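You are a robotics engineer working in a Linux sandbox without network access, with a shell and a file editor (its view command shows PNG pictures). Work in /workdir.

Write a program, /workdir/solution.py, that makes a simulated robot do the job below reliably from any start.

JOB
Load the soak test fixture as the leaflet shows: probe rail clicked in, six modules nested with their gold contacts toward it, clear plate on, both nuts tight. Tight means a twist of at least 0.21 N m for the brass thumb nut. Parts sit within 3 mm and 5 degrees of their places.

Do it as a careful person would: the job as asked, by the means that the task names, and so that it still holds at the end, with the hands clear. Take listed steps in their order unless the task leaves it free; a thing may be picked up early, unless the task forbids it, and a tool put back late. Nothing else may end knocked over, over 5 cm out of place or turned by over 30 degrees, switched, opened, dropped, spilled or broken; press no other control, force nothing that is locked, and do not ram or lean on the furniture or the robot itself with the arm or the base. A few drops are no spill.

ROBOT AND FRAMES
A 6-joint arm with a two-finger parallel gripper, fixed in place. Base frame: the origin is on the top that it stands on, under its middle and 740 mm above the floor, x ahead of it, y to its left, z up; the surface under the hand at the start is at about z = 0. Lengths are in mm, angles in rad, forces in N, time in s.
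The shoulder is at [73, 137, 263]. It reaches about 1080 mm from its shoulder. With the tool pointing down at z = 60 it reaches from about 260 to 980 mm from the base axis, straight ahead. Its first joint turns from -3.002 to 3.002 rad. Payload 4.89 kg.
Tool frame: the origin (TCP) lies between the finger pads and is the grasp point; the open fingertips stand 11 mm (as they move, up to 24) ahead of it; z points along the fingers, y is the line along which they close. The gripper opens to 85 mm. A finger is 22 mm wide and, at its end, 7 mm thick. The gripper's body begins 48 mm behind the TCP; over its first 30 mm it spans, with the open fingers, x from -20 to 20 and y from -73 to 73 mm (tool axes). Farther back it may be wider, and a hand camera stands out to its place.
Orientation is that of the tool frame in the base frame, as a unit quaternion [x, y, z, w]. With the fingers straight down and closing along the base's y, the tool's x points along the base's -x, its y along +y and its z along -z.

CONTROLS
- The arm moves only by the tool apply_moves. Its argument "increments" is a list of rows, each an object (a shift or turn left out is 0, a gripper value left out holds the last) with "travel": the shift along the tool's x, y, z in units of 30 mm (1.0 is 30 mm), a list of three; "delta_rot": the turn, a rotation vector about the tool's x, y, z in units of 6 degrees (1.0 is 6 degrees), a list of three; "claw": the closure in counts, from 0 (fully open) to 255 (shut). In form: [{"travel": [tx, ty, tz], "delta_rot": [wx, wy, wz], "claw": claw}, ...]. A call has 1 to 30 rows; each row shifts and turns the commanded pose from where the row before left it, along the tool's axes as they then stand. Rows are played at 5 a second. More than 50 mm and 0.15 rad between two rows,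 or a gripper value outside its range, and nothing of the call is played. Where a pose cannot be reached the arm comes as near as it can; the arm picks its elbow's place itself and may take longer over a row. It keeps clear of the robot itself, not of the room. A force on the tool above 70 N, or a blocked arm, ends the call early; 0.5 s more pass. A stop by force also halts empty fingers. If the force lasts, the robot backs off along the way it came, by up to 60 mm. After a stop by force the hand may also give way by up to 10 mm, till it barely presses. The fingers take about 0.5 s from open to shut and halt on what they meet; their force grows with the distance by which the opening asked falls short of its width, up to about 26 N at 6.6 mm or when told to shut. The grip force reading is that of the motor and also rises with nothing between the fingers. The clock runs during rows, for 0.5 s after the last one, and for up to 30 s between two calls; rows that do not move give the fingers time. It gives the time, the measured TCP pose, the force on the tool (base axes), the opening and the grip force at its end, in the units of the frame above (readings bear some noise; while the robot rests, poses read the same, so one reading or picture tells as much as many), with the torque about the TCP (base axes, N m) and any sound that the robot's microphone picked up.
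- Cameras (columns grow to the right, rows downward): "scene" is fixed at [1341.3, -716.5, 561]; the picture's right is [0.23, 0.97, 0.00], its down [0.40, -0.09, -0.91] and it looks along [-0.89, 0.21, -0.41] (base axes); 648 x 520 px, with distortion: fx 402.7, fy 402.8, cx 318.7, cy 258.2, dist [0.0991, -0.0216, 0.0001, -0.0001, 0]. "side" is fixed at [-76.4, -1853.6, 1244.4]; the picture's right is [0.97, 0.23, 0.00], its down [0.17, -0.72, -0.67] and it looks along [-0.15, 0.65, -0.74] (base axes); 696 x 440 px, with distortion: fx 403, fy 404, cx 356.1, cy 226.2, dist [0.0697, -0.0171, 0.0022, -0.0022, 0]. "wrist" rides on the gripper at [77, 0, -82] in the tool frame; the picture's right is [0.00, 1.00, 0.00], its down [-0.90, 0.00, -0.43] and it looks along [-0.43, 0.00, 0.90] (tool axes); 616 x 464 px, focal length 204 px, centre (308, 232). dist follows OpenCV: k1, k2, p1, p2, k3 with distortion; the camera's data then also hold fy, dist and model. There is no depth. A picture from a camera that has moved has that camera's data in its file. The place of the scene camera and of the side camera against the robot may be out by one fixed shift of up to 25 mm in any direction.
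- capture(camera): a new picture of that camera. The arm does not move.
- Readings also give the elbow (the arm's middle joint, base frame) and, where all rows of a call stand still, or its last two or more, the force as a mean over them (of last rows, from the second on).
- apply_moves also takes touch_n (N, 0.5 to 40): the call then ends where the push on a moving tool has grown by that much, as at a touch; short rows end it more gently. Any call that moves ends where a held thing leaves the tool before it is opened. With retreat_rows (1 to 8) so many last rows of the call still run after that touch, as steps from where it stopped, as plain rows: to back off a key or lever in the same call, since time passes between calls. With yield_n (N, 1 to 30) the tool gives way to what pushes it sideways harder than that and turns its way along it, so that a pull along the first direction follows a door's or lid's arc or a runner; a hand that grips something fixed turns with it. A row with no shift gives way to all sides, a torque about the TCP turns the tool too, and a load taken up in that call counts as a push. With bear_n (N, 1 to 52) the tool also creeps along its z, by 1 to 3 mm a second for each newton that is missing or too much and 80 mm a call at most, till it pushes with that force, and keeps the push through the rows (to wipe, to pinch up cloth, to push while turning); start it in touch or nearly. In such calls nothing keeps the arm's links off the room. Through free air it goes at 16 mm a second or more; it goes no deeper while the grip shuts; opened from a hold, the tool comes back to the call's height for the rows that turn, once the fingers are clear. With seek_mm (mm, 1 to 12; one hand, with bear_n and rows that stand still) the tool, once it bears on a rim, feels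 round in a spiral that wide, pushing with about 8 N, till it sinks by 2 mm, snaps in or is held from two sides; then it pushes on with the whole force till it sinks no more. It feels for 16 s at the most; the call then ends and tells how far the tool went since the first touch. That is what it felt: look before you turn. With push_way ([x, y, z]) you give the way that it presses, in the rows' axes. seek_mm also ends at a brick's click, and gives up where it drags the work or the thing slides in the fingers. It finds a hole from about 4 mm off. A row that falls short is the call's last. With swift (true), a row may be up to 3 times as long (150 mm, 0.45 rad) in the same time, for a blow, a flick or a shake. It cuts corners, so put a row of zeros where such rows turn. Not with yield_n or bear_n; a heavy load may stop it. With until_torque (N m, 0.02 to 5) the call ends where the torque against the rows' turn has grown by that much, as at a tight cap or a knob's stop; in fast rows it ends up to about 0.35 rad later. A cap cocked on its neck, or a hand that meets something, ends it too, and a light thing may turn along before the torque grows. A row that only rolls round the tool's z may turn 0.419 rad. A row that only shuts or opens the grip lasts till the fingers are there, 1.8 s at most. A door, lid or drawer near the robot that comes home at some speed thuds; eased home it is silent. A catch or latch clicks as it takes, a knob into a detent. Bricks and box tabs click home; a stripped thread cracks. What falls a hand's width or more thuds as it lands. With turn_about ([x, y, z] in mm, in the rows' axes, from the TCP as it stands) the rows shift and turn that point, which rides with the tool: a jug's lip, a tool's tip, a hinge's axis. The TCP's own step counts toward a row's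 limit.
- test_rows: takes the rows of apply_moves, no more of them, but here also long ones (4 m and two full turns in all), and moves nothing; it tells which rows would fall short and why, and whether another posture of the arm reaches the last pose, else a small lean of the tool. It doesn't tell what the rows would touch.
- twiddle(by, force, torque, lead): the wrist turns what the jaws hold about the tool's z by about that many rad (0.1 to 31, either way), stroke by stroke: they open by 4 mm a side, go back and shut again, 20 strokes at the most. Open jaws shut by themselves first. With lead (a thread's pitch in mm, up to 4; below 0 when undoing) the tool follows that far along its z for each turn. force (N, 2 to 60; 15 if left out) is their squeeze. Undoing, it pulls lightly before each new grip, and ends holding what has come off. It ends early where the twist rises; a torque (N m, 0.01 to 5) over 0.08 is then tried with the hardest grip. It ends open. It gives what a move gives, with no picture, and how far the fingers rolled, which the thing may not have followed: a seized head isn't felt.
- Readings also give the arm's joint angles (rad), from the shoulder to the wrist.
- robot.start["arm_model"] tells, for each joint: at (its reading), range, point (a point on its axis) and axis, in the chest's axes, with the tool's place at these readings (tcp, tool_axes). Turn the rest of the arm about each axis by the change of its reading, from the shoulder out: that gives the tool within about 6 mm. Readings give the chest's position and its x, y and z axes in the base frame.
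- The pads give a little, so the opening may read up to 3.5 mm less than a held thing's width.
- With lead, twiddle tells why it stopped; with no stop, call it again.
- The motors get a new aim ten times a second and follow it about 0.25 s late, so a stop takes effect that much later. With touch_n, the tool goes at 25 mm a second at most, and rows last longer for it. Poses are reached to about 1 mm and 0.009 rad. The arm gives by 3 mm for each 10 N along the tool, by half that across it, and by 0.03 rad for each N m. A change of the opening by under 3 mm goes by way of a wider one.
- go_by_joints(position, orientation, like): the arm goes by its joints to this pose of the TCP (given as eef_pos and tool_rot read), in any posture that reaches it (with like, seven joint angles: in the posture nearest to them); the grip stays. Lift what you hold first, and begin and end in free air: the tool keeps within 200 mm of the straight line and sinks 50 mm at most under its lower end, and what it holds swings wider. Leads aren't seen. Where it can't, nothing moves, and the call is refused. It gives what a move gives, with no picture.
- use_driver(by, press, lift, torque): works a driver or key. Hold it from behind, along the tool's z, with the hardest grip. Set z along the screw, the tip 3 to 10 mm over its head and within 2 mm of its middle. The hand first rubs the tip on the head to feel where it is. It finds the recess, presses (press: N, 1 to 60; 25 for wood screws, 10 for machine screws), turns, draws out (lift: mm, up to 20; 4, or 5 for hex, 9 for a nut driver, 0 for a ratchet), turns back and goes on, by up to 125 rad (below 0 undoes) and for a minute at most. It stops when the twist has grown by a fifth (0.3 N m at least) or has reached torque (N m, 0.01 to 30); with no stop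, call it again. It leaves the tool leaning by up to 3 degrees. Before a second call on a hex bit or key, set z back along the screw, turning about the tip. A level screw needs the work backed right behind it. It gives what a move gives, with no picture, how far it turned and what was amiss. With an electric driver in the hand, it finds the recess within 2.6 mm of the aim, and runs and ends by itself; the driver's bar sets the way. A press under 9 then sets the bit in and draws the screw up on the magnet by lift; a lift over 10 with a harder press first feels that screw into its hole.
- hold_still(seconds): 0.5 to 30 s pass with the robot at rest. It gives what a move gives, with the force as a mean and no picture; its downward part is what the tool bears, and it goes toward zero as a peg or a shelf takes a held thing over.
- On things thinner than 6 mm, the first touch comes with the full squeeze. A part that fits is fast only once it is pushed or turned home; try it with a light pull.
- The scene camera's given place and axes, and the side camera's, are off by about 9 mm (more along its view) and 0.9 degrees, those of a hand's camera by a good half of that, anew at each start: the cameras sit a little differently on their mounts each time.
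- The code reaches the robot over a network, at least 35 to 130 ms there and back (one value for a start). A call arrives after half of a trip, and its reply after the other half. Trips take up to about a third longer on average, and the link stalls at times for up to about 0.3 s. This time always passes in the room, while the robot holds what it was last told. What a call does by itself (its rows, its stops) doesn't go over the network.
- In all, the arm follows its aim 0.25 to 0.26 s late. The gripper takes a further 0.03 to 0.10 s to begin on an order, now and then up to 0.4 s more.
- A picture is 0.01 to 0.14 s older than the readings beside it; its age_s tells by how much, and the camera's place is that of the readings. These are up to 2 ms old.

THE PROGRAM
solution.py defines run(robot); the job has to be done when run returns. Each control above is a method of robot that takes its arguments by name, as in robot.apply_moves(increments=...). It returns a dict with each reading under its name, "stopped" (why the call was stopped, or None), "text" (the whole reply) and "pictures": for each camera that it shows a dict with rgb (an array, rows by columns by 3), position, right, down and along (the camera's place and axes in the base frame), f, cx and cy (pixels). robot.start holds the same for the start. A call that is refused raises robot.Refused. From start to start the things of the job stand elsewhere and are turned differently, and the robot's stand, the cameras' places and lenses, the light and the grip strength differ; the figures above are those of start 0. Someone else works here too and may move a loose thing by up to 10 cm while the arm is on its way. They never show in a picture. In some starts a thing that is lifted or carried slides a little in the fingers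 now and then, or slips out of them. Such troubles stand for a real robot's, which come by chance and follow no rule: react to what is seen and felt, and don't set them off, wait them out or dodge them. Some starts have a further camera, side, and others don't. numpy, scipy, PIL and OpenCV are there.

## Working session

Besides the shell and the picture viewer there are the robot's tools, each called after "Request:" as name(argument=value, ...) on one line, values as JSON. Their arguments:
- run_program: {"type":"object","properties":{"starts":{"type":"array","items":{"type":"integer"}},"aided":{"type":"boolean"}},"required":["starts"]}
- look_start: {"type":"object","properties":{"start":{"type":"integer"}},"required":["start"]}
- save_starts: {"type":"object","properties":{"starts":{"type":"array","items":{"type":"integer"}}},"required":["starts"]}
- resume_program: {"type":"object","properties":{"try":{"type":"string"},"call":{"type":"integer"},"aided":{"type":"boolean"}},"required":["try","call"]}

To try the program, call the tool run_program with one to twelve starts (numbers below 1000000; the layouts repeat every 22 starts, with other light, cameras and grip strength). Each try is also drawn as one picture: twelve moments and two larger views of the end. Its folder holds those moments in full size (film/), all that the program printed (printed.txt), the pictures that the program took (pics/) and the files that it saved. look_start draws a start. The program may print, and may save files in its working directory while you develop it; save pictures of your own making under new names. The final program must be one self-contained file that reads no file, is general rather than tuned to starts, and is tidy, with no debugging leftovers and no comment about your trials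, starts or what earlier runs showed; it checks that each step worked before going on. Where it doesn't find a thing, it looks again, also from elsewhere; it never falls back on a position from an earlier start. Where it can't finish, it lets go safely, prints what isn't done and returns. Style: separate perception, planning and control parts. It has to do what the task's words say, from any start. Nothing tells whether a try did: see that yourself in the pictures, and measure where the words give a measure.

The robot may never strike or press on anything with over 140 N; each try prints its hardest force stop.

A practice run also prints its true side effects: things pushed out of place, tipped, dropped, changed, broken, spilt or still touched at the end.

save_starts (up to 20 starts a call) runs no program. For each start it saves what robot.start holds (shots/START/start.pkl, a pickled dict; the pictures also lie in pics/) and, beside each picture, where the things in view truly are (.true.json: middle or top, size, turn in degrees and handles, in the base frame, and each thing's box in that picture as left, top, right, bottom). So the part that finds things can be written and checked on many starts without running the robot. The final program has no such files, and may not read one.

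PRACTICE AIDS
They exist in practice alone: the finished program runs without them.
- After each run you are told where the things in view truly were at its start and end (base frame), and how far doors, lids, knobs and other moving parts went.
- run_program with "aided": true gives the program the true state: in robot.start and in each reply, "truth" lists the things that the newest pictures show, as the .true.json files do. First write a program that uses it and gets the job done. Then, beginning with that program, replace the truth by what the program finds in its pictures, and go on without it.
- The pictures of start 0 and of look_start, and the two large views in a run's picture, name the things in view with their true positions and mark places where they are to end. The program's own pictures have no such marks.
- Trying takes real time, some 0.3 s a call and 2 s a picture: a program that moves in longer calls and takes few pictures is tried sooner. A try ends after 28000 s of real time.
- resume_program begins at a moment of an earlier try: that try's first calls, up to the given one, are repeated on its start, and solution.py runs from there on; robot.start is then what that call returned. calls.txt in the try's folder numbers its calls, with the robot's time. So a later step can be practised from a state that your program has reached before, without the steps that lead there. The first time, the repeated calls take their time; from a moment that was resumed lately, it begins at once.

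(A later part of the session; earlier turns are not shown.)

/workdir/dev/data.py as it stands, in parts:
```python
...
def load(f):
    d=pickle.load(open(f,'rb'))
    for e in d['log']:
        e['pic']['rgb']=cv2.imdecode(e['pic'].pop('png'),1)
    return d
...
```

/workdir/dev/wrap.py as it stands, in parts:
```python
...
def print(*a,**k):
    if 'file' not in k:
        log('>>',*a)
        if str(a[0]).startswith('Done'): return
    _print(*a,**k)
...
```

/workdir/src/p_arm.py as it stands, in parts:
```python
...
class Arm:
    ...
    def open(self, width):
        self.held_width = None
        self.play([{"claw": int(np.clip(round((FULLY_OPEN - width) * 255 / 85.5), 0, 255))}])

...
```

Request:
run_program(starts=[209,210,211,212,213,214,215,216,217,218,219,220])

```text
start 209: the program ran to its end; ended at 1212 s after 597 calls; force stops 0; side effects: none; picture: runs/052_start209/film.png
truly, at the start (base frame, mm): silver sensor module middle [742.0, -506.0, 14.0], turned -80.0 degrees; silver sensor module middle [901.0, -157.0, 14.0], turned 71.0 degrees; silver sensor module middle [794.0, -358.0, 18.0], turned -118.0 degrees; silver sensor module middle [537.0, -56.0, 14.0], turned 18.0 degrees; silver sensor module middle [801.0, -159.0, 14.0], turned -48.0 degrees; silver sensor module middle [534.0, -412.0, 14.0], turned -53.0 degrees; clear hold-down plate middle [149.0, -258.0, 19.0], turned -176.0 degrees; white probe rail middle [222.0, -381.0, 13.0], turned 12.0 degrees; brass thumb nut middle [413.0, -415.0, 7.0], turned -72.0 degrees; brass thumb nut middle [493.0, -150.0, 7.0], turned 104.0 degrees; leaflet middle [481.0, -573.0, 133.0], turned -177.0 degrees; pink antistatic tray middle [765.0, -330.0, 5.0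], turned 180.0 degrees
truly, at the end (base frame, mm): silver sensor module middle [480.0, -232.0, 30.0], turned 0.0 degrees; silver sensor module middle [540.0, -232.0, 30.0], turned 0.0 degrees; silver sensor module middle [540.0, -318.0, 30.0], turned 180.0 degrees; silver sensor module middle [480.0, -318.0, 30.0], turned 180.0 degrees; silver sensor module middle [420.0, -233.0, 30.0], turned 0.0 degrees; silver sensor module middle [420.0, -317.0, 30.0], turned 180.0 degrees; clear hold-down plate middle [479.0, -276.0, 63.0], turned 180.0 degrees; white probe rail middle [480.0, -275.0, 27.0], turned 0.0 degrees; brass thumb nut middle [596.0, -275.0, 65.0], turned -92.0 degrees; brass thumb nut middle [364.0, -275.0, 65.0], turned 81.0 degrees; leaflet middle [481.0, -573.0, 133.0], turned -177.0 degrees; pink antistatic tray middle [765.0, -330.0, 5.0], turned 180.0 degrees
Done: probe rail.
Done: module 1.
Done: module 2.
Done: module 3.
Done: module 4.
Done: module 5.
Done: module 6.
Done: clear plate.
Done: thumb nut 1.
Done: thumb nut 2.

start 210: the program ran to its end; ended at 1050 s after 528 calls; force stops 0; side effects: none; picture: runs/052_start210/film.png
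truly, at the start (base frame, mm): silver sensor module middle [723.0, -217.0, 14.0], turned 22.0 degrees; silver sensor module middle [615.0, -398.0, 14.0], turned -139.0 degrees; silver sensor module middle [433.0, -138.0, 14.0], turned -168.0 degrees; silver sensor module middle [886.0, -122.0, 14.0], turned 36.0 degrees; silver sensor module middle [581.0, -91.0, 14.0], turned 41.0 degrees; silver sensor module middle [442.0, -408.0, 14.0], turned 121.0 degrees; clear hold-down plate middle [285.0, -169.0, 19.0], turned -95.0 degrees; white probe rail middle [178.0, -461.0, 13.0], turned -113.0 degrees; brass thumb nut middle [352.0, -389.0, 7.0], turned 78.0 degrees; brass thumb nut middle [788.0, -197.0, 7.0], turned 52.0 degrees; leaflet middle [540.0, -572.0, 133.0], turned 179.0 degrees
truly, at the end (base frame, mm): silver sensor module middle [480.0, -232.0, 30.0], turned 0.0 degrees; silver sensor module middle [540.0, -317.0, 30.0], turned 180.0 degrees; silver sensor module middle [480.0, -317.0, 30.0], turned 180.0 degrees; silver sensor module middle [540.0, -232.0, 30.0], turned 0.0 degrees; silver sensor module middle [420.0, -233.0, 30.0], turned 0.0 degrees; silver sensor module middle [420.0, -317.0, 30.0], turned -180.0 degrees; clear hold-down plate middle [480.0, -274.0, 63.0], turned -180.0 degrees; white probe rail middle [480.0, -275.0, 27.0], turned 180.0 degrees; brass thumb nut middle [364.0, -275.0, 65.0], turned 45.0 degrees; brass thumb nut middle [596.0, -275.0, 65.0], turned 21.0 degrees; leaflet middle [540.0, -572.0, 133.0], turned 179.0 degrees; pink antistatic tray middle [765.0, -330.0, 5.0], turned -180.0 degrees
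Done: probe rail.
Done: module 1.
Done: module 2.
Done: module 3.
Done: module 4.
Done: module 5.
Done: module 6.
Done: clear plate.
Done: thumb nut 1.
Done: thumb nut 2.

start 211: the program ran to its end; ended at 1363 s after 704 calls; force stops 0; side effects: none; picture: runs/052_start211/film.png
truly, at the start (base frame, mm): silver sensor module middle [822.0, -327.0, 18.0], turned -177.0 degrees; silver sensor module middle [612.0, -153.0, 14.0], turned 101.0 degrees; silver sensor module middle [440.0, -139.0, 14.0], turned 156.0 degrees; silver sensor module middle [698.0, -335.0, 18.0], turned -23.0 degrees; silver sensor module middle [954.0, -287.0, 14.0], turned 18.0 degrees; silver sensor module middle [709.0, -202.0, 14.0], turned -123.0 degrees; clear hold-down plate middle [163.0, -292.0, 19.0], turned 178.0 degrees; white probe rail middle [415.0, -400.0, 13.0], turned 7.0 degrees; brass thumb nut middle [588.0, -391.0, 7.0], turned 166.0 degrees; brass thumb nut middle [626.0, -83.0, 7.0], turned 134.0 degrees; leaflet middle [544.0, -559.0, 133.0], turned -177.0 degrees
truly, at the end (base frame, mm): silver sensor module middle [480.0, -233.0, 30.0], turned 0.0 degrees; silver sensor module middle [480.0, -318.0, 30.0], turned -180.0 degrees; silver sensor module middle [420.0, -318.0, 30.0], turned -180.0 degrees; silver sensor module middle [540.0, -317.0, 30.0], turned 180.0 degrees; silver sensor module middle [540.0, -233.0, 30.0], turned 0.0 degrees; silver sensor module middle [420.0, -233.0, 30.0], turned 0.0 degrees; clear hold-down plate middle [479.0, -276.0, 63.0], turned 180.0 degrees; white probe rail middle [480.0, -275.0, 27.0], turned 0.0 degrees; brass thumb nut middle [364.0, -275.0, 65.0], turned 140.0 degrees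; brass thumb nut middle [596.0, -275.0, 65.0], turned 109.0 degrees; leaflet middle [544.0, -559.0, 133.0], turned -177.0 degrees; pink antistatic tray middle [764.0, -334.0, 5.0], turned -180.0 degrees
Done: probe rail.
Trying again: the fingers missed the module.
Done: module 1.
Trying again: the part slipped out of the fingers.
Done: module 2.
Done: module 3.
Done: module 4.
Done: module 5.
Done: module 6.
Done: clear plate.
Done: thumb nut 1.
Done: thumb nut 2.

start 212: the program ran to its end; ended at 1696 s after 890 calls; force stops 0; side effects: none; picture: runs/052_start212/film.png
truly, at the start (base frame, mm): silver sensor module middle [928.0, -403.0, 14.0], turned -171.0 degrees; silver sensor module middle [583.0, -436.0, 14.0], turned -24.0 degrees; silver sensor module middle [473.0, -426.0, 14.0], turned 117.0 degrees; silver sensor module middle [663.0, -223.0, 14.0], turned 123.0 degrees; silver sensor module middle [794.0, -436.0, 14.0], turned -52.0 degrees; silver sensor module middle [770.0, -306.0, 18.0], turned -32.0 degrees; clear hold-down plate middle [151.0, -338.0, 19.0], turned 86.0 degrees; white probe rail middle [367.0, -120.0, 13.0], turned -153.0 degrees; brass thumb nut middle [532.0, -79.0, 7.0], turned 92.0 degrees; brass thumb nut middle [724.0, -143.0, 7.0], turned 153.0 degrees; pink antistatic tray middle [765.0, -330.0, 5.0], turned -180.0 degrees; leaflet middle [484.0, -580.0, 133.0], turned 179.0 degrees
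truly, at the end (base frame, mm): silver sensor module middle [480.0, -232.0, 30.0], turned 0.0 degrees; silver sensor module middle [480.0, -317.0, 30.0], turned -180.0 degrees; silver sensor module middle [540.0, -233.0, 30.0], turned 0.0 degrees; silver sensor module middle [421.0, -318.0, 30.0], turned 180.0 degrees; silver sensor module middle [540.0, -317.0, 30.0], turned -180.0 degrees; silver sensor module middle [421.0, -232.0, 30.0], turned 0.0 degrees; clear hold-down plate middle [481.0, -274.0, 63.0], turned 0.0 degrees; white probe rail middle [480.0, -275.0, 27.0], turned -180.0 degrees; brass thumb nut middle [364.0, -275.0, 65.0], turned 67.0 degrees; brass thumb nut middle [596.0, -275.0, 65.0], turned 133.0 degrees; leaflet middle [484.0, -580.0, 133.0], turned 179.0 degrees; pink antistatic tray middle [765.0, -330.0, 5.0], turned -180.0 degrees
Trying again: the part slipped out of the fingers.
Done: probe rail.
Trying again: the part slipped out of the fingers.
Trying again: the part slipped out of the fingers.
Trying again: the part slipped out of the fingers.
Trying again: the fingers missed the module.
Done: module 1.
Done: module 2.
Trying again: the part slipped out of the fingers.
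Done: module 3.
Done: module 4.
Trying again: the part slipped out of the fingers.
Done: module 5.
Done: module 6.
Done: clear plate.
Done: thumb nut 1.
Trying again: the part slipped out of the fingers.
Done: thumb nut 2.

start 213: the program ran to its end; ended at 1092 s after 571 calls; force stops 0; side effects: none; picture: runs/052_start213/film.png
truly, at the start (base frame, mm): silver sensor module middle [926.0, 413.0, 14.0], turned 119.0 degrees; silver sensor module middle [703.0, 189.0, 14.0], turned -20.0 degrees; silver sensor module middle [651.0, 66.0, 14.0], turned 26.0 degrees; silver sensor module middle [754.0, 293.0, 18.0], turned -167.0 degrees; silver sensor module middle [705.0, 100.0, 14.0], turned -164.0 degrees; silver sensor module middle [455.0, 265.0, 14.0], turned 33.0 degrees; clear hold-down plate middle [282.0, -39.0, 19.0], turned -121.0 degrees; white probe rail middle [462.0, -126.0, 13.0], turned 52.0 degrees; brass thumb nut middle [592.0, 336.0, 7.0], turned 69.0 degrees; brass thumb nut middle [638.0, 373.0, 7.0], turned 73.0 degrees
truly, at the end (base frame, mm): silver sensor module middle [546.0, 217.0, 30.0], turned 45.0 degrees; silver sensor module middle [607.0, 157.0, 30.0], turned -135.0 degrees; silver sensor module middle [522.0, 72.0, 30.0], turned -135.0 degrees; silver sensor module middle [504.0, 174.0, 30.0], turned 45.0 degrees; silver sensor module middle [461.0, 132.0, 30.0], turned 45.0 degrees; silver sensor module middle [564.0, 115.0, 30.0], turned -135.0 degrees; clear hold-down plate middle [533.0, 144.0, 63.0], turned -135.0 degrees; white probe rail middle [534.0, 145.0, 27.0], turned 45.0 degrees; brass thumb nut middle [452.0, 63.0, 65.0], turned 58.0 degrees; brass thumb nut middle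 [616.0, 227.0, 65.0], turned 75.0 degrees; leaflet middle [737.0, -83.0, 133.0], turned -135.0 degrees; pink antistatic tray middle [774.0, 308.0, 5.0], turned -135.0 degrees
Trying again: the fingers missed the rail.
Done: probe rail.
Done: module 1.
Done: module 2.
Done: module 3.
Done: module 4.
Done: module 5.
Done: module 6.
Done: clear plate.
Done: thumb nut 1.
Trying again: the part slipped out of the fingers.
Done: thumb nut 2.

start 214: the program ran to its end; ended at 1330 s after 663 calls; force stops 0; side effects: none; picture: runs/052_start214/film.png
truly, at the start (base frame, mm): silver sensor module middle [714.0, -436.0, 14.0], turned 137.0 degrees; silver sensor module middle [512.0, -26.0, 14.0], turned 151.0 degrees; silver sensor module middle [360.0, -376.0, 14.0], turned -69.0 degrees; silver sensor module middle [584.0, -404.0, 14.0], turned -153.0 degrees; silver sensor module middle [831.0, -360.0, 18.0], turned 132.0 degrees; silver sensor module middle [466.0, -435.0, 14.0], turned -85.0 degrees; clear hold-down plate middle [169.0, -305.0, 19.0], turned -158.0 degrees; white probe rail middle [295.0, -448.0, 13.0], turned -179.0 degrees; brass thumb nut middle [662.0, -33.0, 7.0], turned 42.0 degrees; brass thumb nut middle [712.0, -88.0, 7.0], turned -138.0 degrees
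truly, at the end (base frame, mm): silver sensor module middle [420.0, -232.0, 30.0], turned 0.0 degrees; silver sensor module middle [540.0, -318.0, 30.0], turned -179.0 degrees; silver sensor module middle [540.0, -232.0, 30.0], turned 0.0 degrees; silver sensor module middle [480.0, -317.0, 30.0], turned -180.0 degrees; silver sensor module middle [481.0, -232.0, 30.0], turned 0.0 degrees; silver sensor module middle [420.0, -317.0, 30.0], turned -179.0 degrees; clear hold-down plate middle [479.0, -275.0, 63.0], turned -180.0 degrees; white probe rail middle [480.0, -275.0, 27.0], turned -180.0 degrees; brass thumb nut middle [596.0, -275.0, 65.0], turned 28.0 degrees; brass thumb nut middle [364.0, -275.0, 65.0], turned -158.0 degrees; leaflet middle [480.0, -579.0, 133.0], turned -180.0 degrees; pink antistatic tray middle [777.0, -316.0, 5.0], turned 178.0 degrees
Done: probe rail.
Done: module 1.
Done: module 2.
Done: module 3.
Done: module 4.
Done: module 5.
Done: module 6.
Trying again: the plate is not where it was.
Done: clear plate.
Done: thumb nut 1.
Done: thumb nut 2.

start 215: the program ran to its end; ended at 968 s after 530 calls; force stops 0; side effects: none; picture: runs/052_start215/film.png
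truly, at the start (base frame, mm): silver sensor module middle [832.0, 222.0, 14.0], turned -44.0 degrees; silver sensor module middle [638.0, 87.0, 14.0], turned -6.0 degrees; silver sensor module middle [873.0, -60.0, 14.0], turned -40.0 degrees; silver sensor module middle [754.0, 219.0, 14.0], turned -2.0 degrees; silver sensor module middle [602.0, -18.0, 14.0], turned -39.0 degrees; silver sensor module middle [456.0, 259.0, 14.0], turned -29.0 degrees; clear hold-down plate middle [286.0, 248.0, 19.0], turned -113.0 degrees; white probe rail middle [311.0, -6.0, 13.0], turned 168.0 degrees; brass thumb nut middle [538.0, -13.0, 7.0], turned -31.0 degrees; brass thumb nut middle [713.0, 291.0, 7.0], turned -83.0 degrees
truly, at the end (base frame, mm): silver sensor module middle [419.0, 167.0, 30.0], turned 0.0 degrees; silver sensor module middle [540.0, 167.0, 30.0], turned 0.0 degrees; silver sensor module middle [480.0, 168.0, 30.0], turned 0.0 degrees; silver sensor module middle [540.0, 83.0, 30.0], turned -180.0 degrees; silver sensor module middle [480.0, 83.0, 30.0], turned 180.0 degrees; silver sensor module middle [420.0, 82.0, 30.0], turned 180.0 degrees; clear hold-down plate middle [480.0, 125.0, 63.0], turned -180.0 degrees; white probe rail middle [480.0, 125.0, 27.0], turned 180.0 degrees; brass thumb nut middle [364.0, 125.0, 65.0], turned -48.0 degrees; brass thumb nut middle [596.0, 125.0, 65.0], turned -127.0 degrees; leaflet middle [476.0, -173.0, 133.0], turned 177.0 degrees; pink antistatic tray middle [765.0, 70.0, 5.0], turned -180.0 degrees
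Done: probe rail.
Done: module 1.
Done: module 2.
Done: module 3.
Done: module 4.
Done: module 5.
Done: module 6.
Done: clear plate.
Done: thumb nut 1.
Done: thumb nut 2.

start 216: the program ran to its end; ended at 1358 s after 690 calls; force stops 0; side effects: none; picture: runs/052_start216/film.png
truly, at the start (base frame, mm): silver sensor module middle [722.0, -366.0, 18.0], turned -162.0 degrees; silver sensor module middle [776.0, -449.0, 14.0], turned 79.0 degrees; silver sensor module middle [359.0, -413.0, 14.0], turned 45.0 degrees; silver sensor module middle [851.0, -483.0, 14.0], turned 159.0 degrees; silver sensor module middle [826.0, -154.0, 14.0], turned 170.0 degrees; silver sensor module middle [468.0, -419.0, 14.0], turned 160.0 degrees; clear hold-down plate middle [169.0, -261.0, 19.0], turned 173.0 degrees; white probe rail middle [188.0, -404.0, 13.0], turned 179.0 degrees; brass thumb nut middle [753.0, -191.0, 7.0], turned -34.0 degrees; brass thumb nut middle [481.0, -113.0, 7.0], turned -150.0 degrees; leaflet middle [438.0, -574.0, 133.0], turned -178.0 degrees
truly, at the end (base frame, mm): silver sensor module middle [540.0, -317.0, 30.0], turned 180.0 degrees; silver sensor module middle [420.0, -233.0, 30.0], turned 0.0 degrees; silver sensor module middle [480.0, -317.0, 30.0], turned -180.0 degrees; silver sensor module middle [540.0, -233.0, 30.0], turned 0.0 degrees; silver sensor module middle [480.0, -233.0, 30.0], turned 0.0 degrees; silver sensor module middle [420.0, -318.0, 30.0], turned -180.0 degrees; clear hold-down plate middle [480.0, -276.0, 63.0], turned -180.0 degrees; white probe rail middle [480.0, -275.0, 27.0], turned -180.0 degrees; brass thumb nut middle [596.0, -275.0, 65.0], turned -71.0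 degrees; brass thumb nut middle [364.0, -275.0, 65.0], turned -171.0 degrees; leaflet middle [438.0, -574.0, 133.0], turned -178.0 degrees; pink antistatic tray middle [760.0, -330.0, 5.0], turned -179.0 degrees
Done: probe rail.
Done: module 1.
Done: module 2.
Done: module 3.
Done: module 4.
Done: module 5.
Done: module 6.
Done: clear plate.
Trying again: the fingers missed the nut.
Done: thumb nut 1.
Done: thumb nut 2.

start 217: the program ran to its end; ended at 1478 s after 782 calls; force stops 0; side effects: none; picture: runs/052_start217/film.png
truly, at the start (base frame, mm): silver sensor module middle [407.0, -566.0, 14.0], turned 179.0 degrees; silver sensor module middle [767.0, -575.0, 14.0], turned 133.0 degrees; silver sensor module middle [607.0, -175.0, 14.0], turned 163.0 degrees; silver sensor module middle [322.0, -335.0, 14.0], turned -58.0 degrees; silver sensor module middle [635.0, -250.0, 14.0], turned 40.0 degrees; silver sensor module middle [701.0, -357.0, 14.0], turned 112.0 degrees; clear hold-down plate middle [330.0, 34.0, 19.0], turned 167.0 degrees; white probe rail middle [213.0, -90.0, 13.0], turned 127.0 degrees; brass thumb nut middle [283.0, -286.0, 7.0], turned 111.0 degrees; brass thumb nut middle [549.0, -215.0, 7.0], turned -70.0 degrees; leaflet middle [151.0, -412.0, 133.0], turned 136.0 degrees
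truly, at the end (base frame, mm): silver sensor module middle [500.0, -263.0, 30.0], turned -45.0 degrees; silver sensor module middle [415.0, -178.0, 30.0], turned -45.0 degrees; silver sensor module middle [355.0, -238.0, 30.0], turned 135.0 degrees; silver sensor module middle [458.0, -221.0, 30.0], turned -44.0 degrees; silver sensor module middle [397.0, -282.0, 30.0], turned 135.0 degrees; silver sensor module middle [440.0, -324.0, 30.0], turned 135.0 degrees; clear hold-down plate middle [428.0, -251.0, 63.0], turned 135.0 degrees; white probe rail middle [428.0, -251.0, 27.0], turned 135.0 degrees; brass thumb nut middle [510.0, -333.0, 65.0], turned 90.0 degrees; brass thumb nut middle [346.0, -169.0, 65.0], turned -105.0 degrees; leaflet middle [151.0, -412.0, 133.0], turned 136.0 degrees; pink antistatic tray middle [590.0, -491.0, 5.0], turned 135.0 degrees
Trying again: the rail did not go into its place.
Trying again: the rail is not where it was.
Done: probe rail.
Trying again: the part slipped out of the fingers.
Done: module 1.
Done: module 2.
Done: module 3.
Done: module 4.
Done: module 5.
Trying again: the part slipped out of the fingers.
Done: module 6.
Done: clear plate.
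Done: thumb nut 1.
Done: thumb nut 2.

start 218: the program ran to its end; ended at 1217 s after 605 calls; force stops 0; side effects: none; picture: runs/052_start218/film.png
truly, at the start (base frame, mm): silver sensor module middle [891.0, 174.0, 14.0], turned -7.0 degrees; silver sensor module middle [812.0, 305.0, 18.0], turned 110.0 degrees; silver sensor module middle [798.0, 169.0, 14.0], turned -14.0 degrees; silver sensor module middle [674.0, 107.0, 14.0], turned 63.0 degrees; silver sensor module middle [604.0, 449.0, 14.0], turned -24.0 degrees; silver sensor module middle [526.0, 376.0, 14.0], turned 70.0 degrees; clear hold-down plate middle [309.0, -188.0, 19.0], turned -142.0 degrees; white probe rail middle [576.0, -1.0, 13.0], turned -122.0 degrees; brass thumb nut middle [315.0, 174.0, 7.0], turned -166.0 degrees; brass thumb nut middle [536.0, 277.0, 7.0], turned 44.0 degrees
truly, at the end (base frame, mm): silver sensor module middle [511.0, 183.0, 30.0], turned 45.0 degrees; silver sensor module middle [468.0, 140.0, 30.0], turned 45.0 degrees; silver sensor module middle [571.0, 121.0, 30.0], turned -135.0 degrees; silver sensor module middle [486.0, 36.0, 30.0], turned -135.0 degrees; silver sensor module middle [426.0, 97.0, 30.0], turned 45.0 degrees; silver sensor module middle [529.0, 79.0, 30.0], turned -135.0 degrees; clear hold-down plate middle [498.0, 109.0, 63.0], turned -135.0 degrees; white probe rail middle [499.0, 110.0, 27.0], turned -135.0 degrees; brass thumb nut middle [581.0, 192.0, 65.0], turned 176.0 degrees; brass thumb nut middle [416.0, 28.0, 65.0], turned 22.0 degrees; leaflet middle [728.0, -99.0, 133.0], turned -136.0 degrees; pink antistatic tray middle [739.0, 272.0, 5.0], turned -135.0 degrees
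Done: probe rail.
Done: module 1.
Done: module 2.
Done: module 3.
Done: module 4.
Done: module 5.
Done: module 6.
Done: clear plate.
Done: thumb nut 1.
Done: thumb nut 2.

start 219: the program ran to its end; ended at 1278 s after 644 calls; force stops 0; side effects: none; picture: runs/052_start219/film.png
truly, at the start (base frame, mm): silver sensor module middle [559.0, -343.0, 14.0], turned -169.0 degrees; silver sensor module middle [832.0, -201.0, 14.0], turned -3.0 degrees; silver sensor module middle [657.0, -442.0, 14.0], turned 2.0 degrees; silver sensor module middle [469.0, -407.0, 14.0], turned -123.0 degrees; silver sensor module middle [649.0, -116.0, 14.0], turned -57.0 degrees; silver sensor module middle [341.0, -433.0, 14.0], turned -18.0 degrees; clear hold-down plate middle [81.0, -287.0, 19.0], turned 178.0 degrees; white probe rail middle [110.0, -392.0, 13.0], turned -178.0 degrees; brass thumb nut middle [443.0, -143.0, 7.0], turned 79.0 degrees; brass thumb nut middle [499.0, -118.0, 7.0], turned 16.0 degrees; leaflet middle [380.0, -579.0, 133.0], turned -180.0 degrees
truly, at the end (base frame, mm): silver sensor module middle [440.0, -317.0, 30.0], turned -180.0 degrees; silver sensor module middle [440.0, -233.0, 30.0], turned 0.0 degrees; silver sensor module middle [380.0, -232.0, 30.0], turned 0.0 degrees; silver sensor module middle [320.0, -317.0, 30.0], turned -180.0 degrees; silver sensor module middle [320.0, -232.0, 30.0], turned 0.0 degrees; silver sensor module middle [380.0, -318.0, 30.0], turned -180.0 degrees; clear hold-down plate middle [379.0, -275.0, 63.0], turned 180.0 degrees; white probe rail middle [380.0, -275.0, 27.0], turned -180.0 degrees; brass thumb nut middle [264.0, -275.0, 65.0], turned 47.0 degrees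; brass thumb nut middle [496.0, -275.0, 65.0], turned -15.0 degrees; leaflet middle [380.0, -579.0, 133.0], turned -180.0 degrees; pink antistatic tray middle [717.0, -301.0, 5.0], turned 180.0 degrees
Trying again: the part slipped out of the fingers.
Done: probe rail.
Done: module 1.
Done: module 2.
Done: module 3.
Done: module 4.
Done: module 5.
Done: module 6.
Done: clear plate.
Done: thumb nut 1.
Done: thumb nut 2.

start 220: the program ran to its end; ended at 1028 s after 542 calls; force stops 0; side effects: none; picture: runs/052_start220/film.png
truly, at the start (base frame, mm): silver sensor module middle [373.0, 105.0, 18.0], turned 35.0 degrees; silver sensor module middle [247.0, -170.0, 14.0], turned -39.0 degrees; silver sensor module middle [659.0, -144.0, 14.0], turned 148.0 degrees; silver sensor module middle [212.0, -62.0, 14.0], turned -136.0 degrees; silver sensor module middle [325.0, -192.0, 14.0], turned 152.0 degrees; silver sensor module middle [370.0, -232.0, 14.0], turned -59.0 degrees; clear hold-down plate middle [540.0, -413.0, 19.0], turned -133.0 degrees; white probe rail middle [729.0, -303.0, 13.0], turned -18.0 degrees; brass thumb nut middle [381.0, -299.0, 7.0], turned -25.0 degrees; brass thumb nut middle [578.0, -29.0, 7.0], turned 157.0 degrees; leaflet middle [715.0, 43.0, 133.0], turned -44.0 degrees; pink antistatic tray middle [356.0, 94.0, 5.0], turned -36.0 degrees
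truly, at the end (base frame, mm): silver sensor module middle [419.0, -161.0, 30.0], turned 136.0 degrees; silver sensor module middle [504.0, -246.0, 30.0], turned 135.0 degrees; silver sensor module middle [479.0, -100.0, 30.0], turned -45.0 degrees; silver sensor module middle [461.0, -203.0, 30.0], turned 135.0 degrees; silver sensor module middle [522.0, -143.0, 30.0], turned -45.0 degrees; silver sensor module middle [564.0, -186.0, 30.0], turned -45.0 degrees; clear hold-down plate middle [492.0, -174.0, 63.0], turned -45.0 degrees; white probe rail middle [491.0, -173.0, 27.0], turned -45.0 degrees; brass thumb nut middle [574.0, -255.0, 65.0], turned -55.0 degrees; brass thumb nut middle [409.0, -91.0, 65.0], turned 142.0 degrees; leaflet middle [715.0, 43.0, 133.0], turned -44.0 degrees; pink antistatic tray middle [356.0, 94.0, 5.0], turned -36.0 degrees
Done: probe rail.
Done: module 1.
Done: module 2.
Done: module 3.
Done: module 4.
Done: module 5.
Done: module 6.
Done: clear plate.
Done: thumb nut 1.
Done: thumb nut 2.
```

View /workdir/runs/052_start212/film.png

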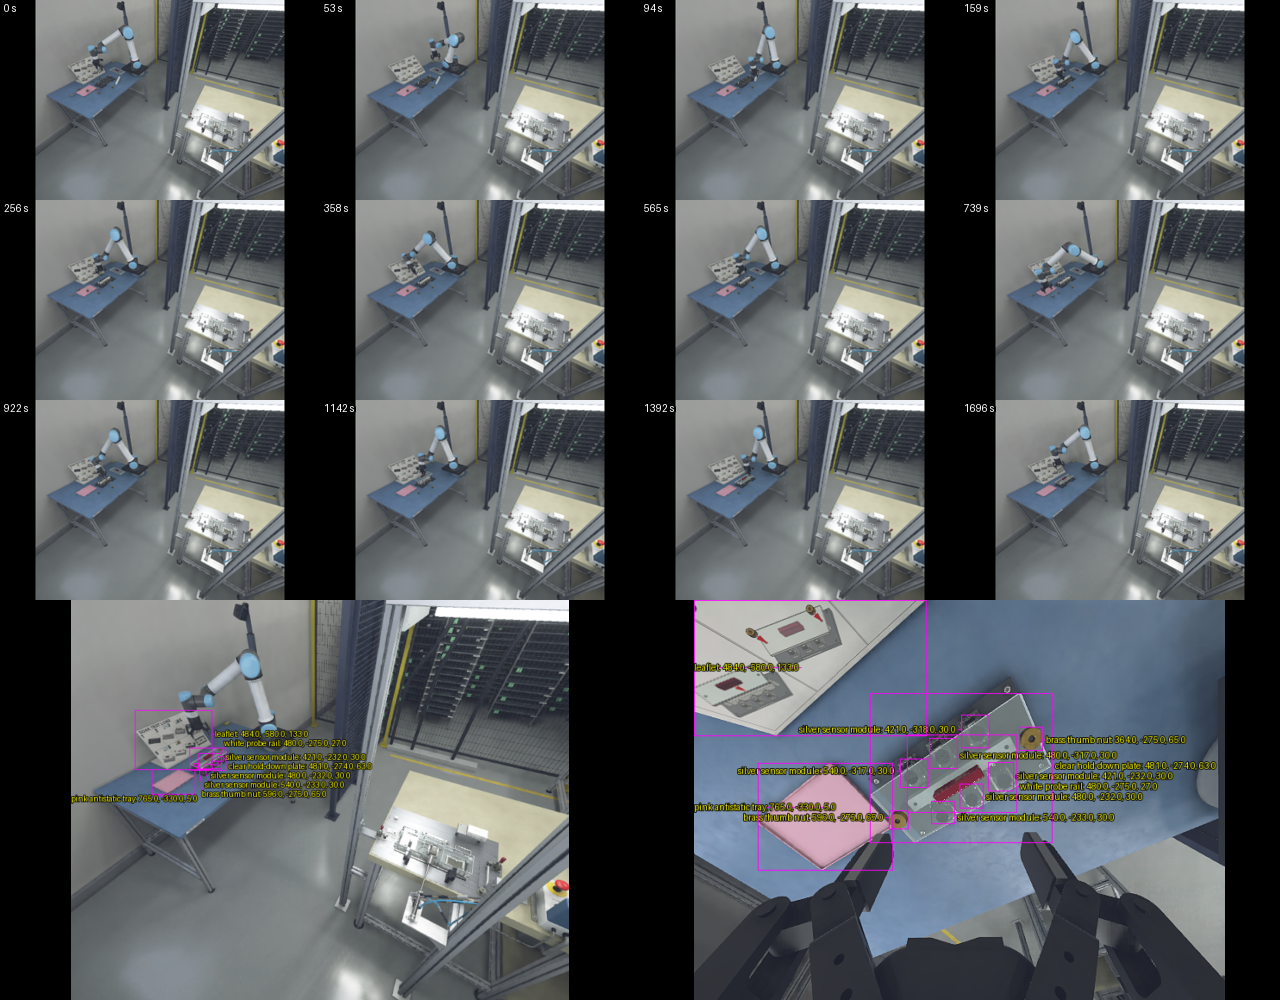

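View /workdir/runs/052_start217/film.png

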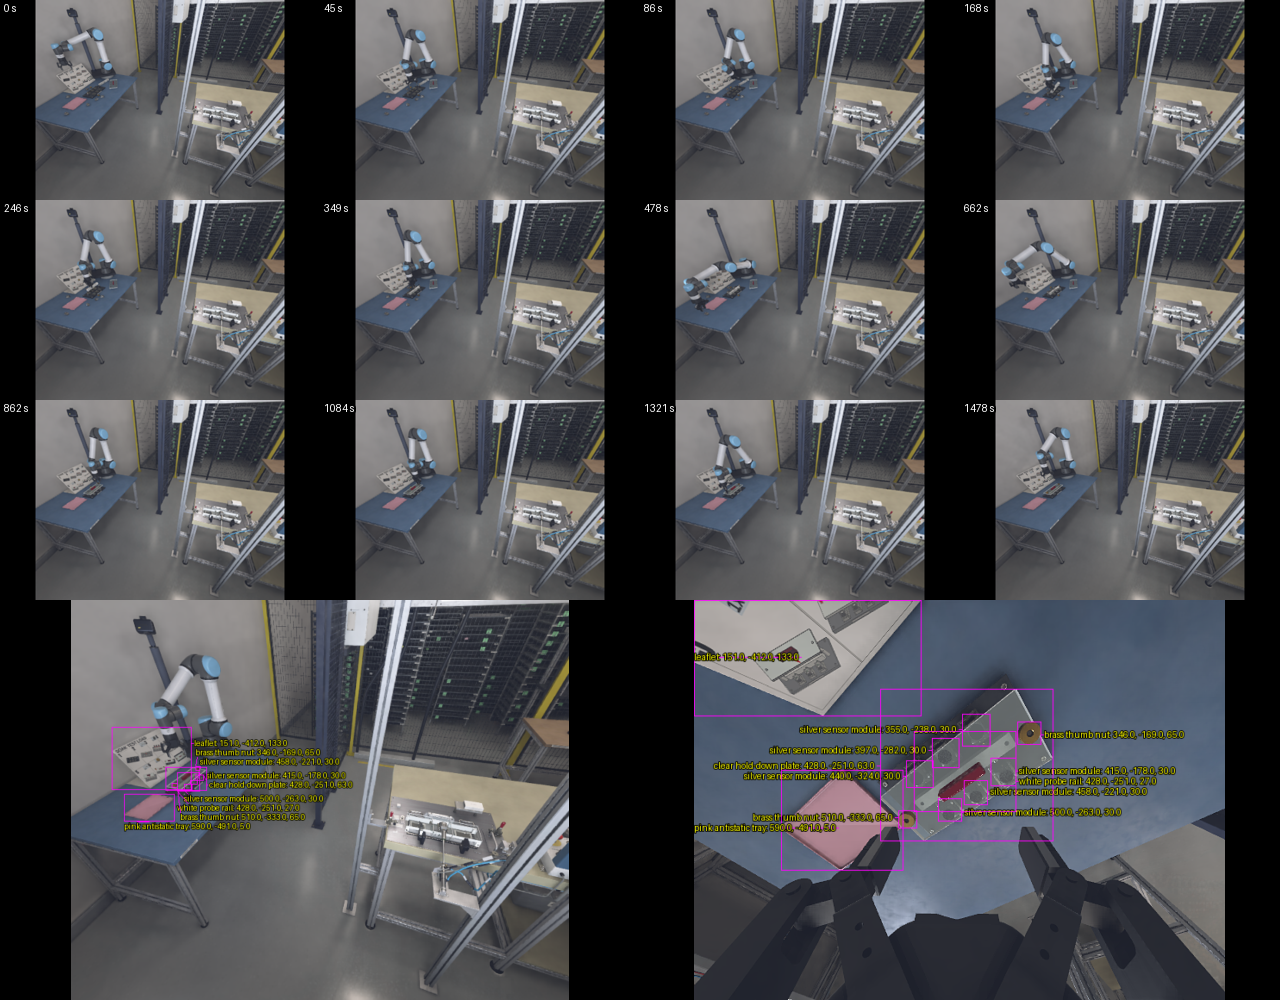

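```bash
cd /workdir && ls runs/052_start219 && for s in 21 16 18 13; do echo "layout $s"; grep -h -A12 -i '"pink' shots/$s/pics/*.true.json 2>/dev/null | tr -d ' \n' | cut -c1-200; echo; done; python - <<'E'
import json,glob
for s in (21,16,18,13):
    for f in sorted(glob.glob(f'/workdir/shots/{s}/**/*.true.json',recursive=True)):
        d=json.load(open(f))
        things=d if isinstance(d,list) else d.get('things',d)
        for t in things:
            if 'tray' in json.dumps(t)[:80]: print(s,f.split('/')[-1],json.dumps(t)[:160])
E
```

```text
calls.txt
film
film.png
pics
printed.txt
solution.py
layout 21

layout 16

layout 18

layout 13
```

```bash
cd /workdir && for d in runs/048_start* runs/052_start*; do echo "$d slips $(grep -c slipped $d/printed.txt) missed $(grep -c missed $d/printed.txt) other $(grep 'Trying' $d/printed.txt | grep -v -c -E 'slipped|missed') stopped $(grep -c Stopped $d/printed.txt)"; done; tail -5 runs/052_start212/calls.txt | cut -c1-300; grep -h -o 'until_torque[^,}]*' runs/052_start*/calls.txt runs/048_start*/calls.txt | sort | uniq -c
```

```text
runs/048_start197 slips 2 missed 0 other 0 stopped 0
runs/048_start198 slips 0 missed 0 other 0 stopped 0
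runs/048_start199 slips 0 missed 0 other 0 stopped 0
runs/048_start200 slips 0 missed 0 other 0 stopped 0
runs/048_start201 slips 0 missed 0 other 0 stopped 0
runs/048_start202 slips 0 missed 0 other 0 stopped 0
runs/048_start203 slips 1 missed 0 other 1 stopped 0
runs/048_start204 slips 0 missed 0 other 0 stopped 0
runs/048_start205 slips 0 missed 0 other 0 stopped 0
runs/048_start206 slips 0 missed 0 other 0 stopped 0
runs/048_start207 slips 2 missed 0 other 1 stopped 0
runs/048_start208 slips 0 missed 1 other 0 stopped 0
runs/052_start209 slips 0 missed 0 other 0 stopped 0
runs/052_start210 slips 0 missed 0 other 0 stopped 0
runs/052_start211 slips 1 missed 1 other 0 stopped 0
runs/052_start212 slips 7 missed 1 other 0 stopped 0
runs/052_start213 slips 1 missed 1 other 0 stopped 0
runs/052_start214 slips 0 missed 0 other 1 stopped 0
runs/052_start215 slips 0 missed 0 other 0 stopped 0
runs/052_start216 slips 0 missed 1 other 0 stopped 0
runs/052_start217 slips 2 missed 0 other 2 stopped 0
runs/052_start218 slips 0 missed 0 other 0 stopped 0
runs/052_start219 slips 1 missed 0 other 0 stopped 0
runs/052_start220 slips 0 missed 0 other 0 stopped 0
886 1694.6 s apply_moves
887 1694.7 s capture
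888 1694.9 s test_rows
889 1696.3 s apply_moves
890 1696.3 s capture
```

```bash
cd /workdir && ls runs/052_start219/film runs/052_start214/film && python - <<'E'
import glob
from PIL import Image, ImageDraw
fs=sorted(glob.glob('/workdir/runs/052_start219/film/*'))
print([Image.open(f).size for f in fs])
E
```

```text
runs/052_start214/film:
00_0s.png
01_40s.png
02_78s.png
03_135s.png
04_203s.png
05_290s.png
06_410s.png
07_568s.png
08_789s.png
09_977s.png
10_1194s.png
11_1330s.png

runs/052_start219/film:
00_0s.png
01_43s.png
02_87s.png
03_134s.png
04_199s.png
05_279s.png
06_351s.png
07_491s.png
08_715s.png
09_905s.png
10_1094s.png
11_1278s.png
[(640, 400), (640, 400), (640, 400), (640, 400), (640, 400), (640, 400), (640, 400), (640, 400), (640, 400), (640, 400), (640, 400), (640, 400)]
```

View /workdir/runs/052_start219/film.png

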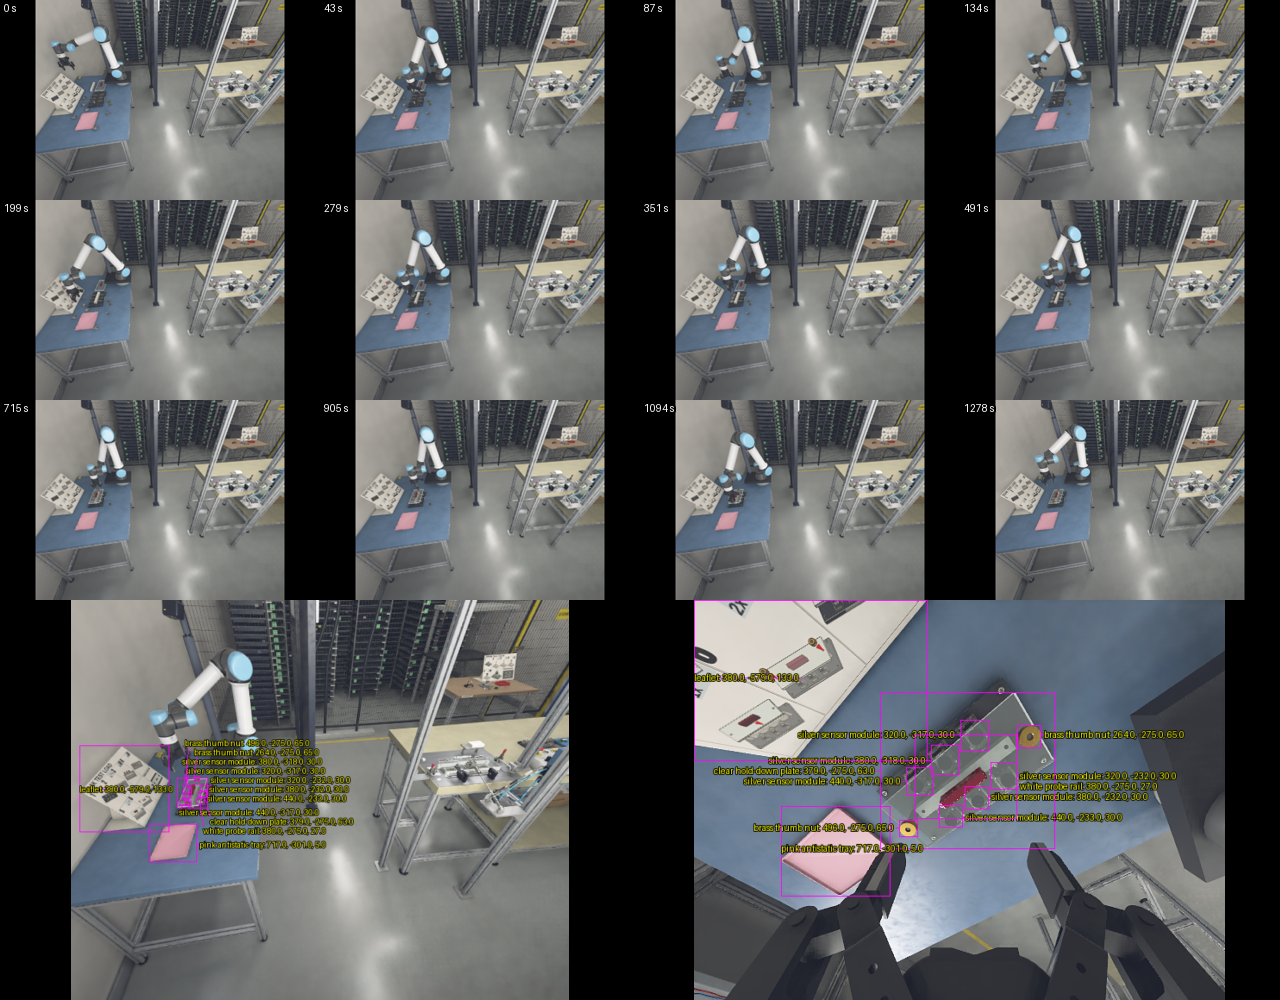

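```bash
cd /workdir && cmp solution.py runs/052_start220/solution.py && cmp solution.py runs/048_start197/solution.py && echo "same file in both batches" && grep -n -E "^(import|from) " solution.py
```

```text
same file in both batches
6:import contextlib
7:import functools
8:import itertools
9:import math
11:import cv2
12:import numpy as np
13:from numpy.lib.stride_tricks import sliding_window_view
14:from scipy import fft, ndimage
15:from scipy.spatial import ConvexHull
```

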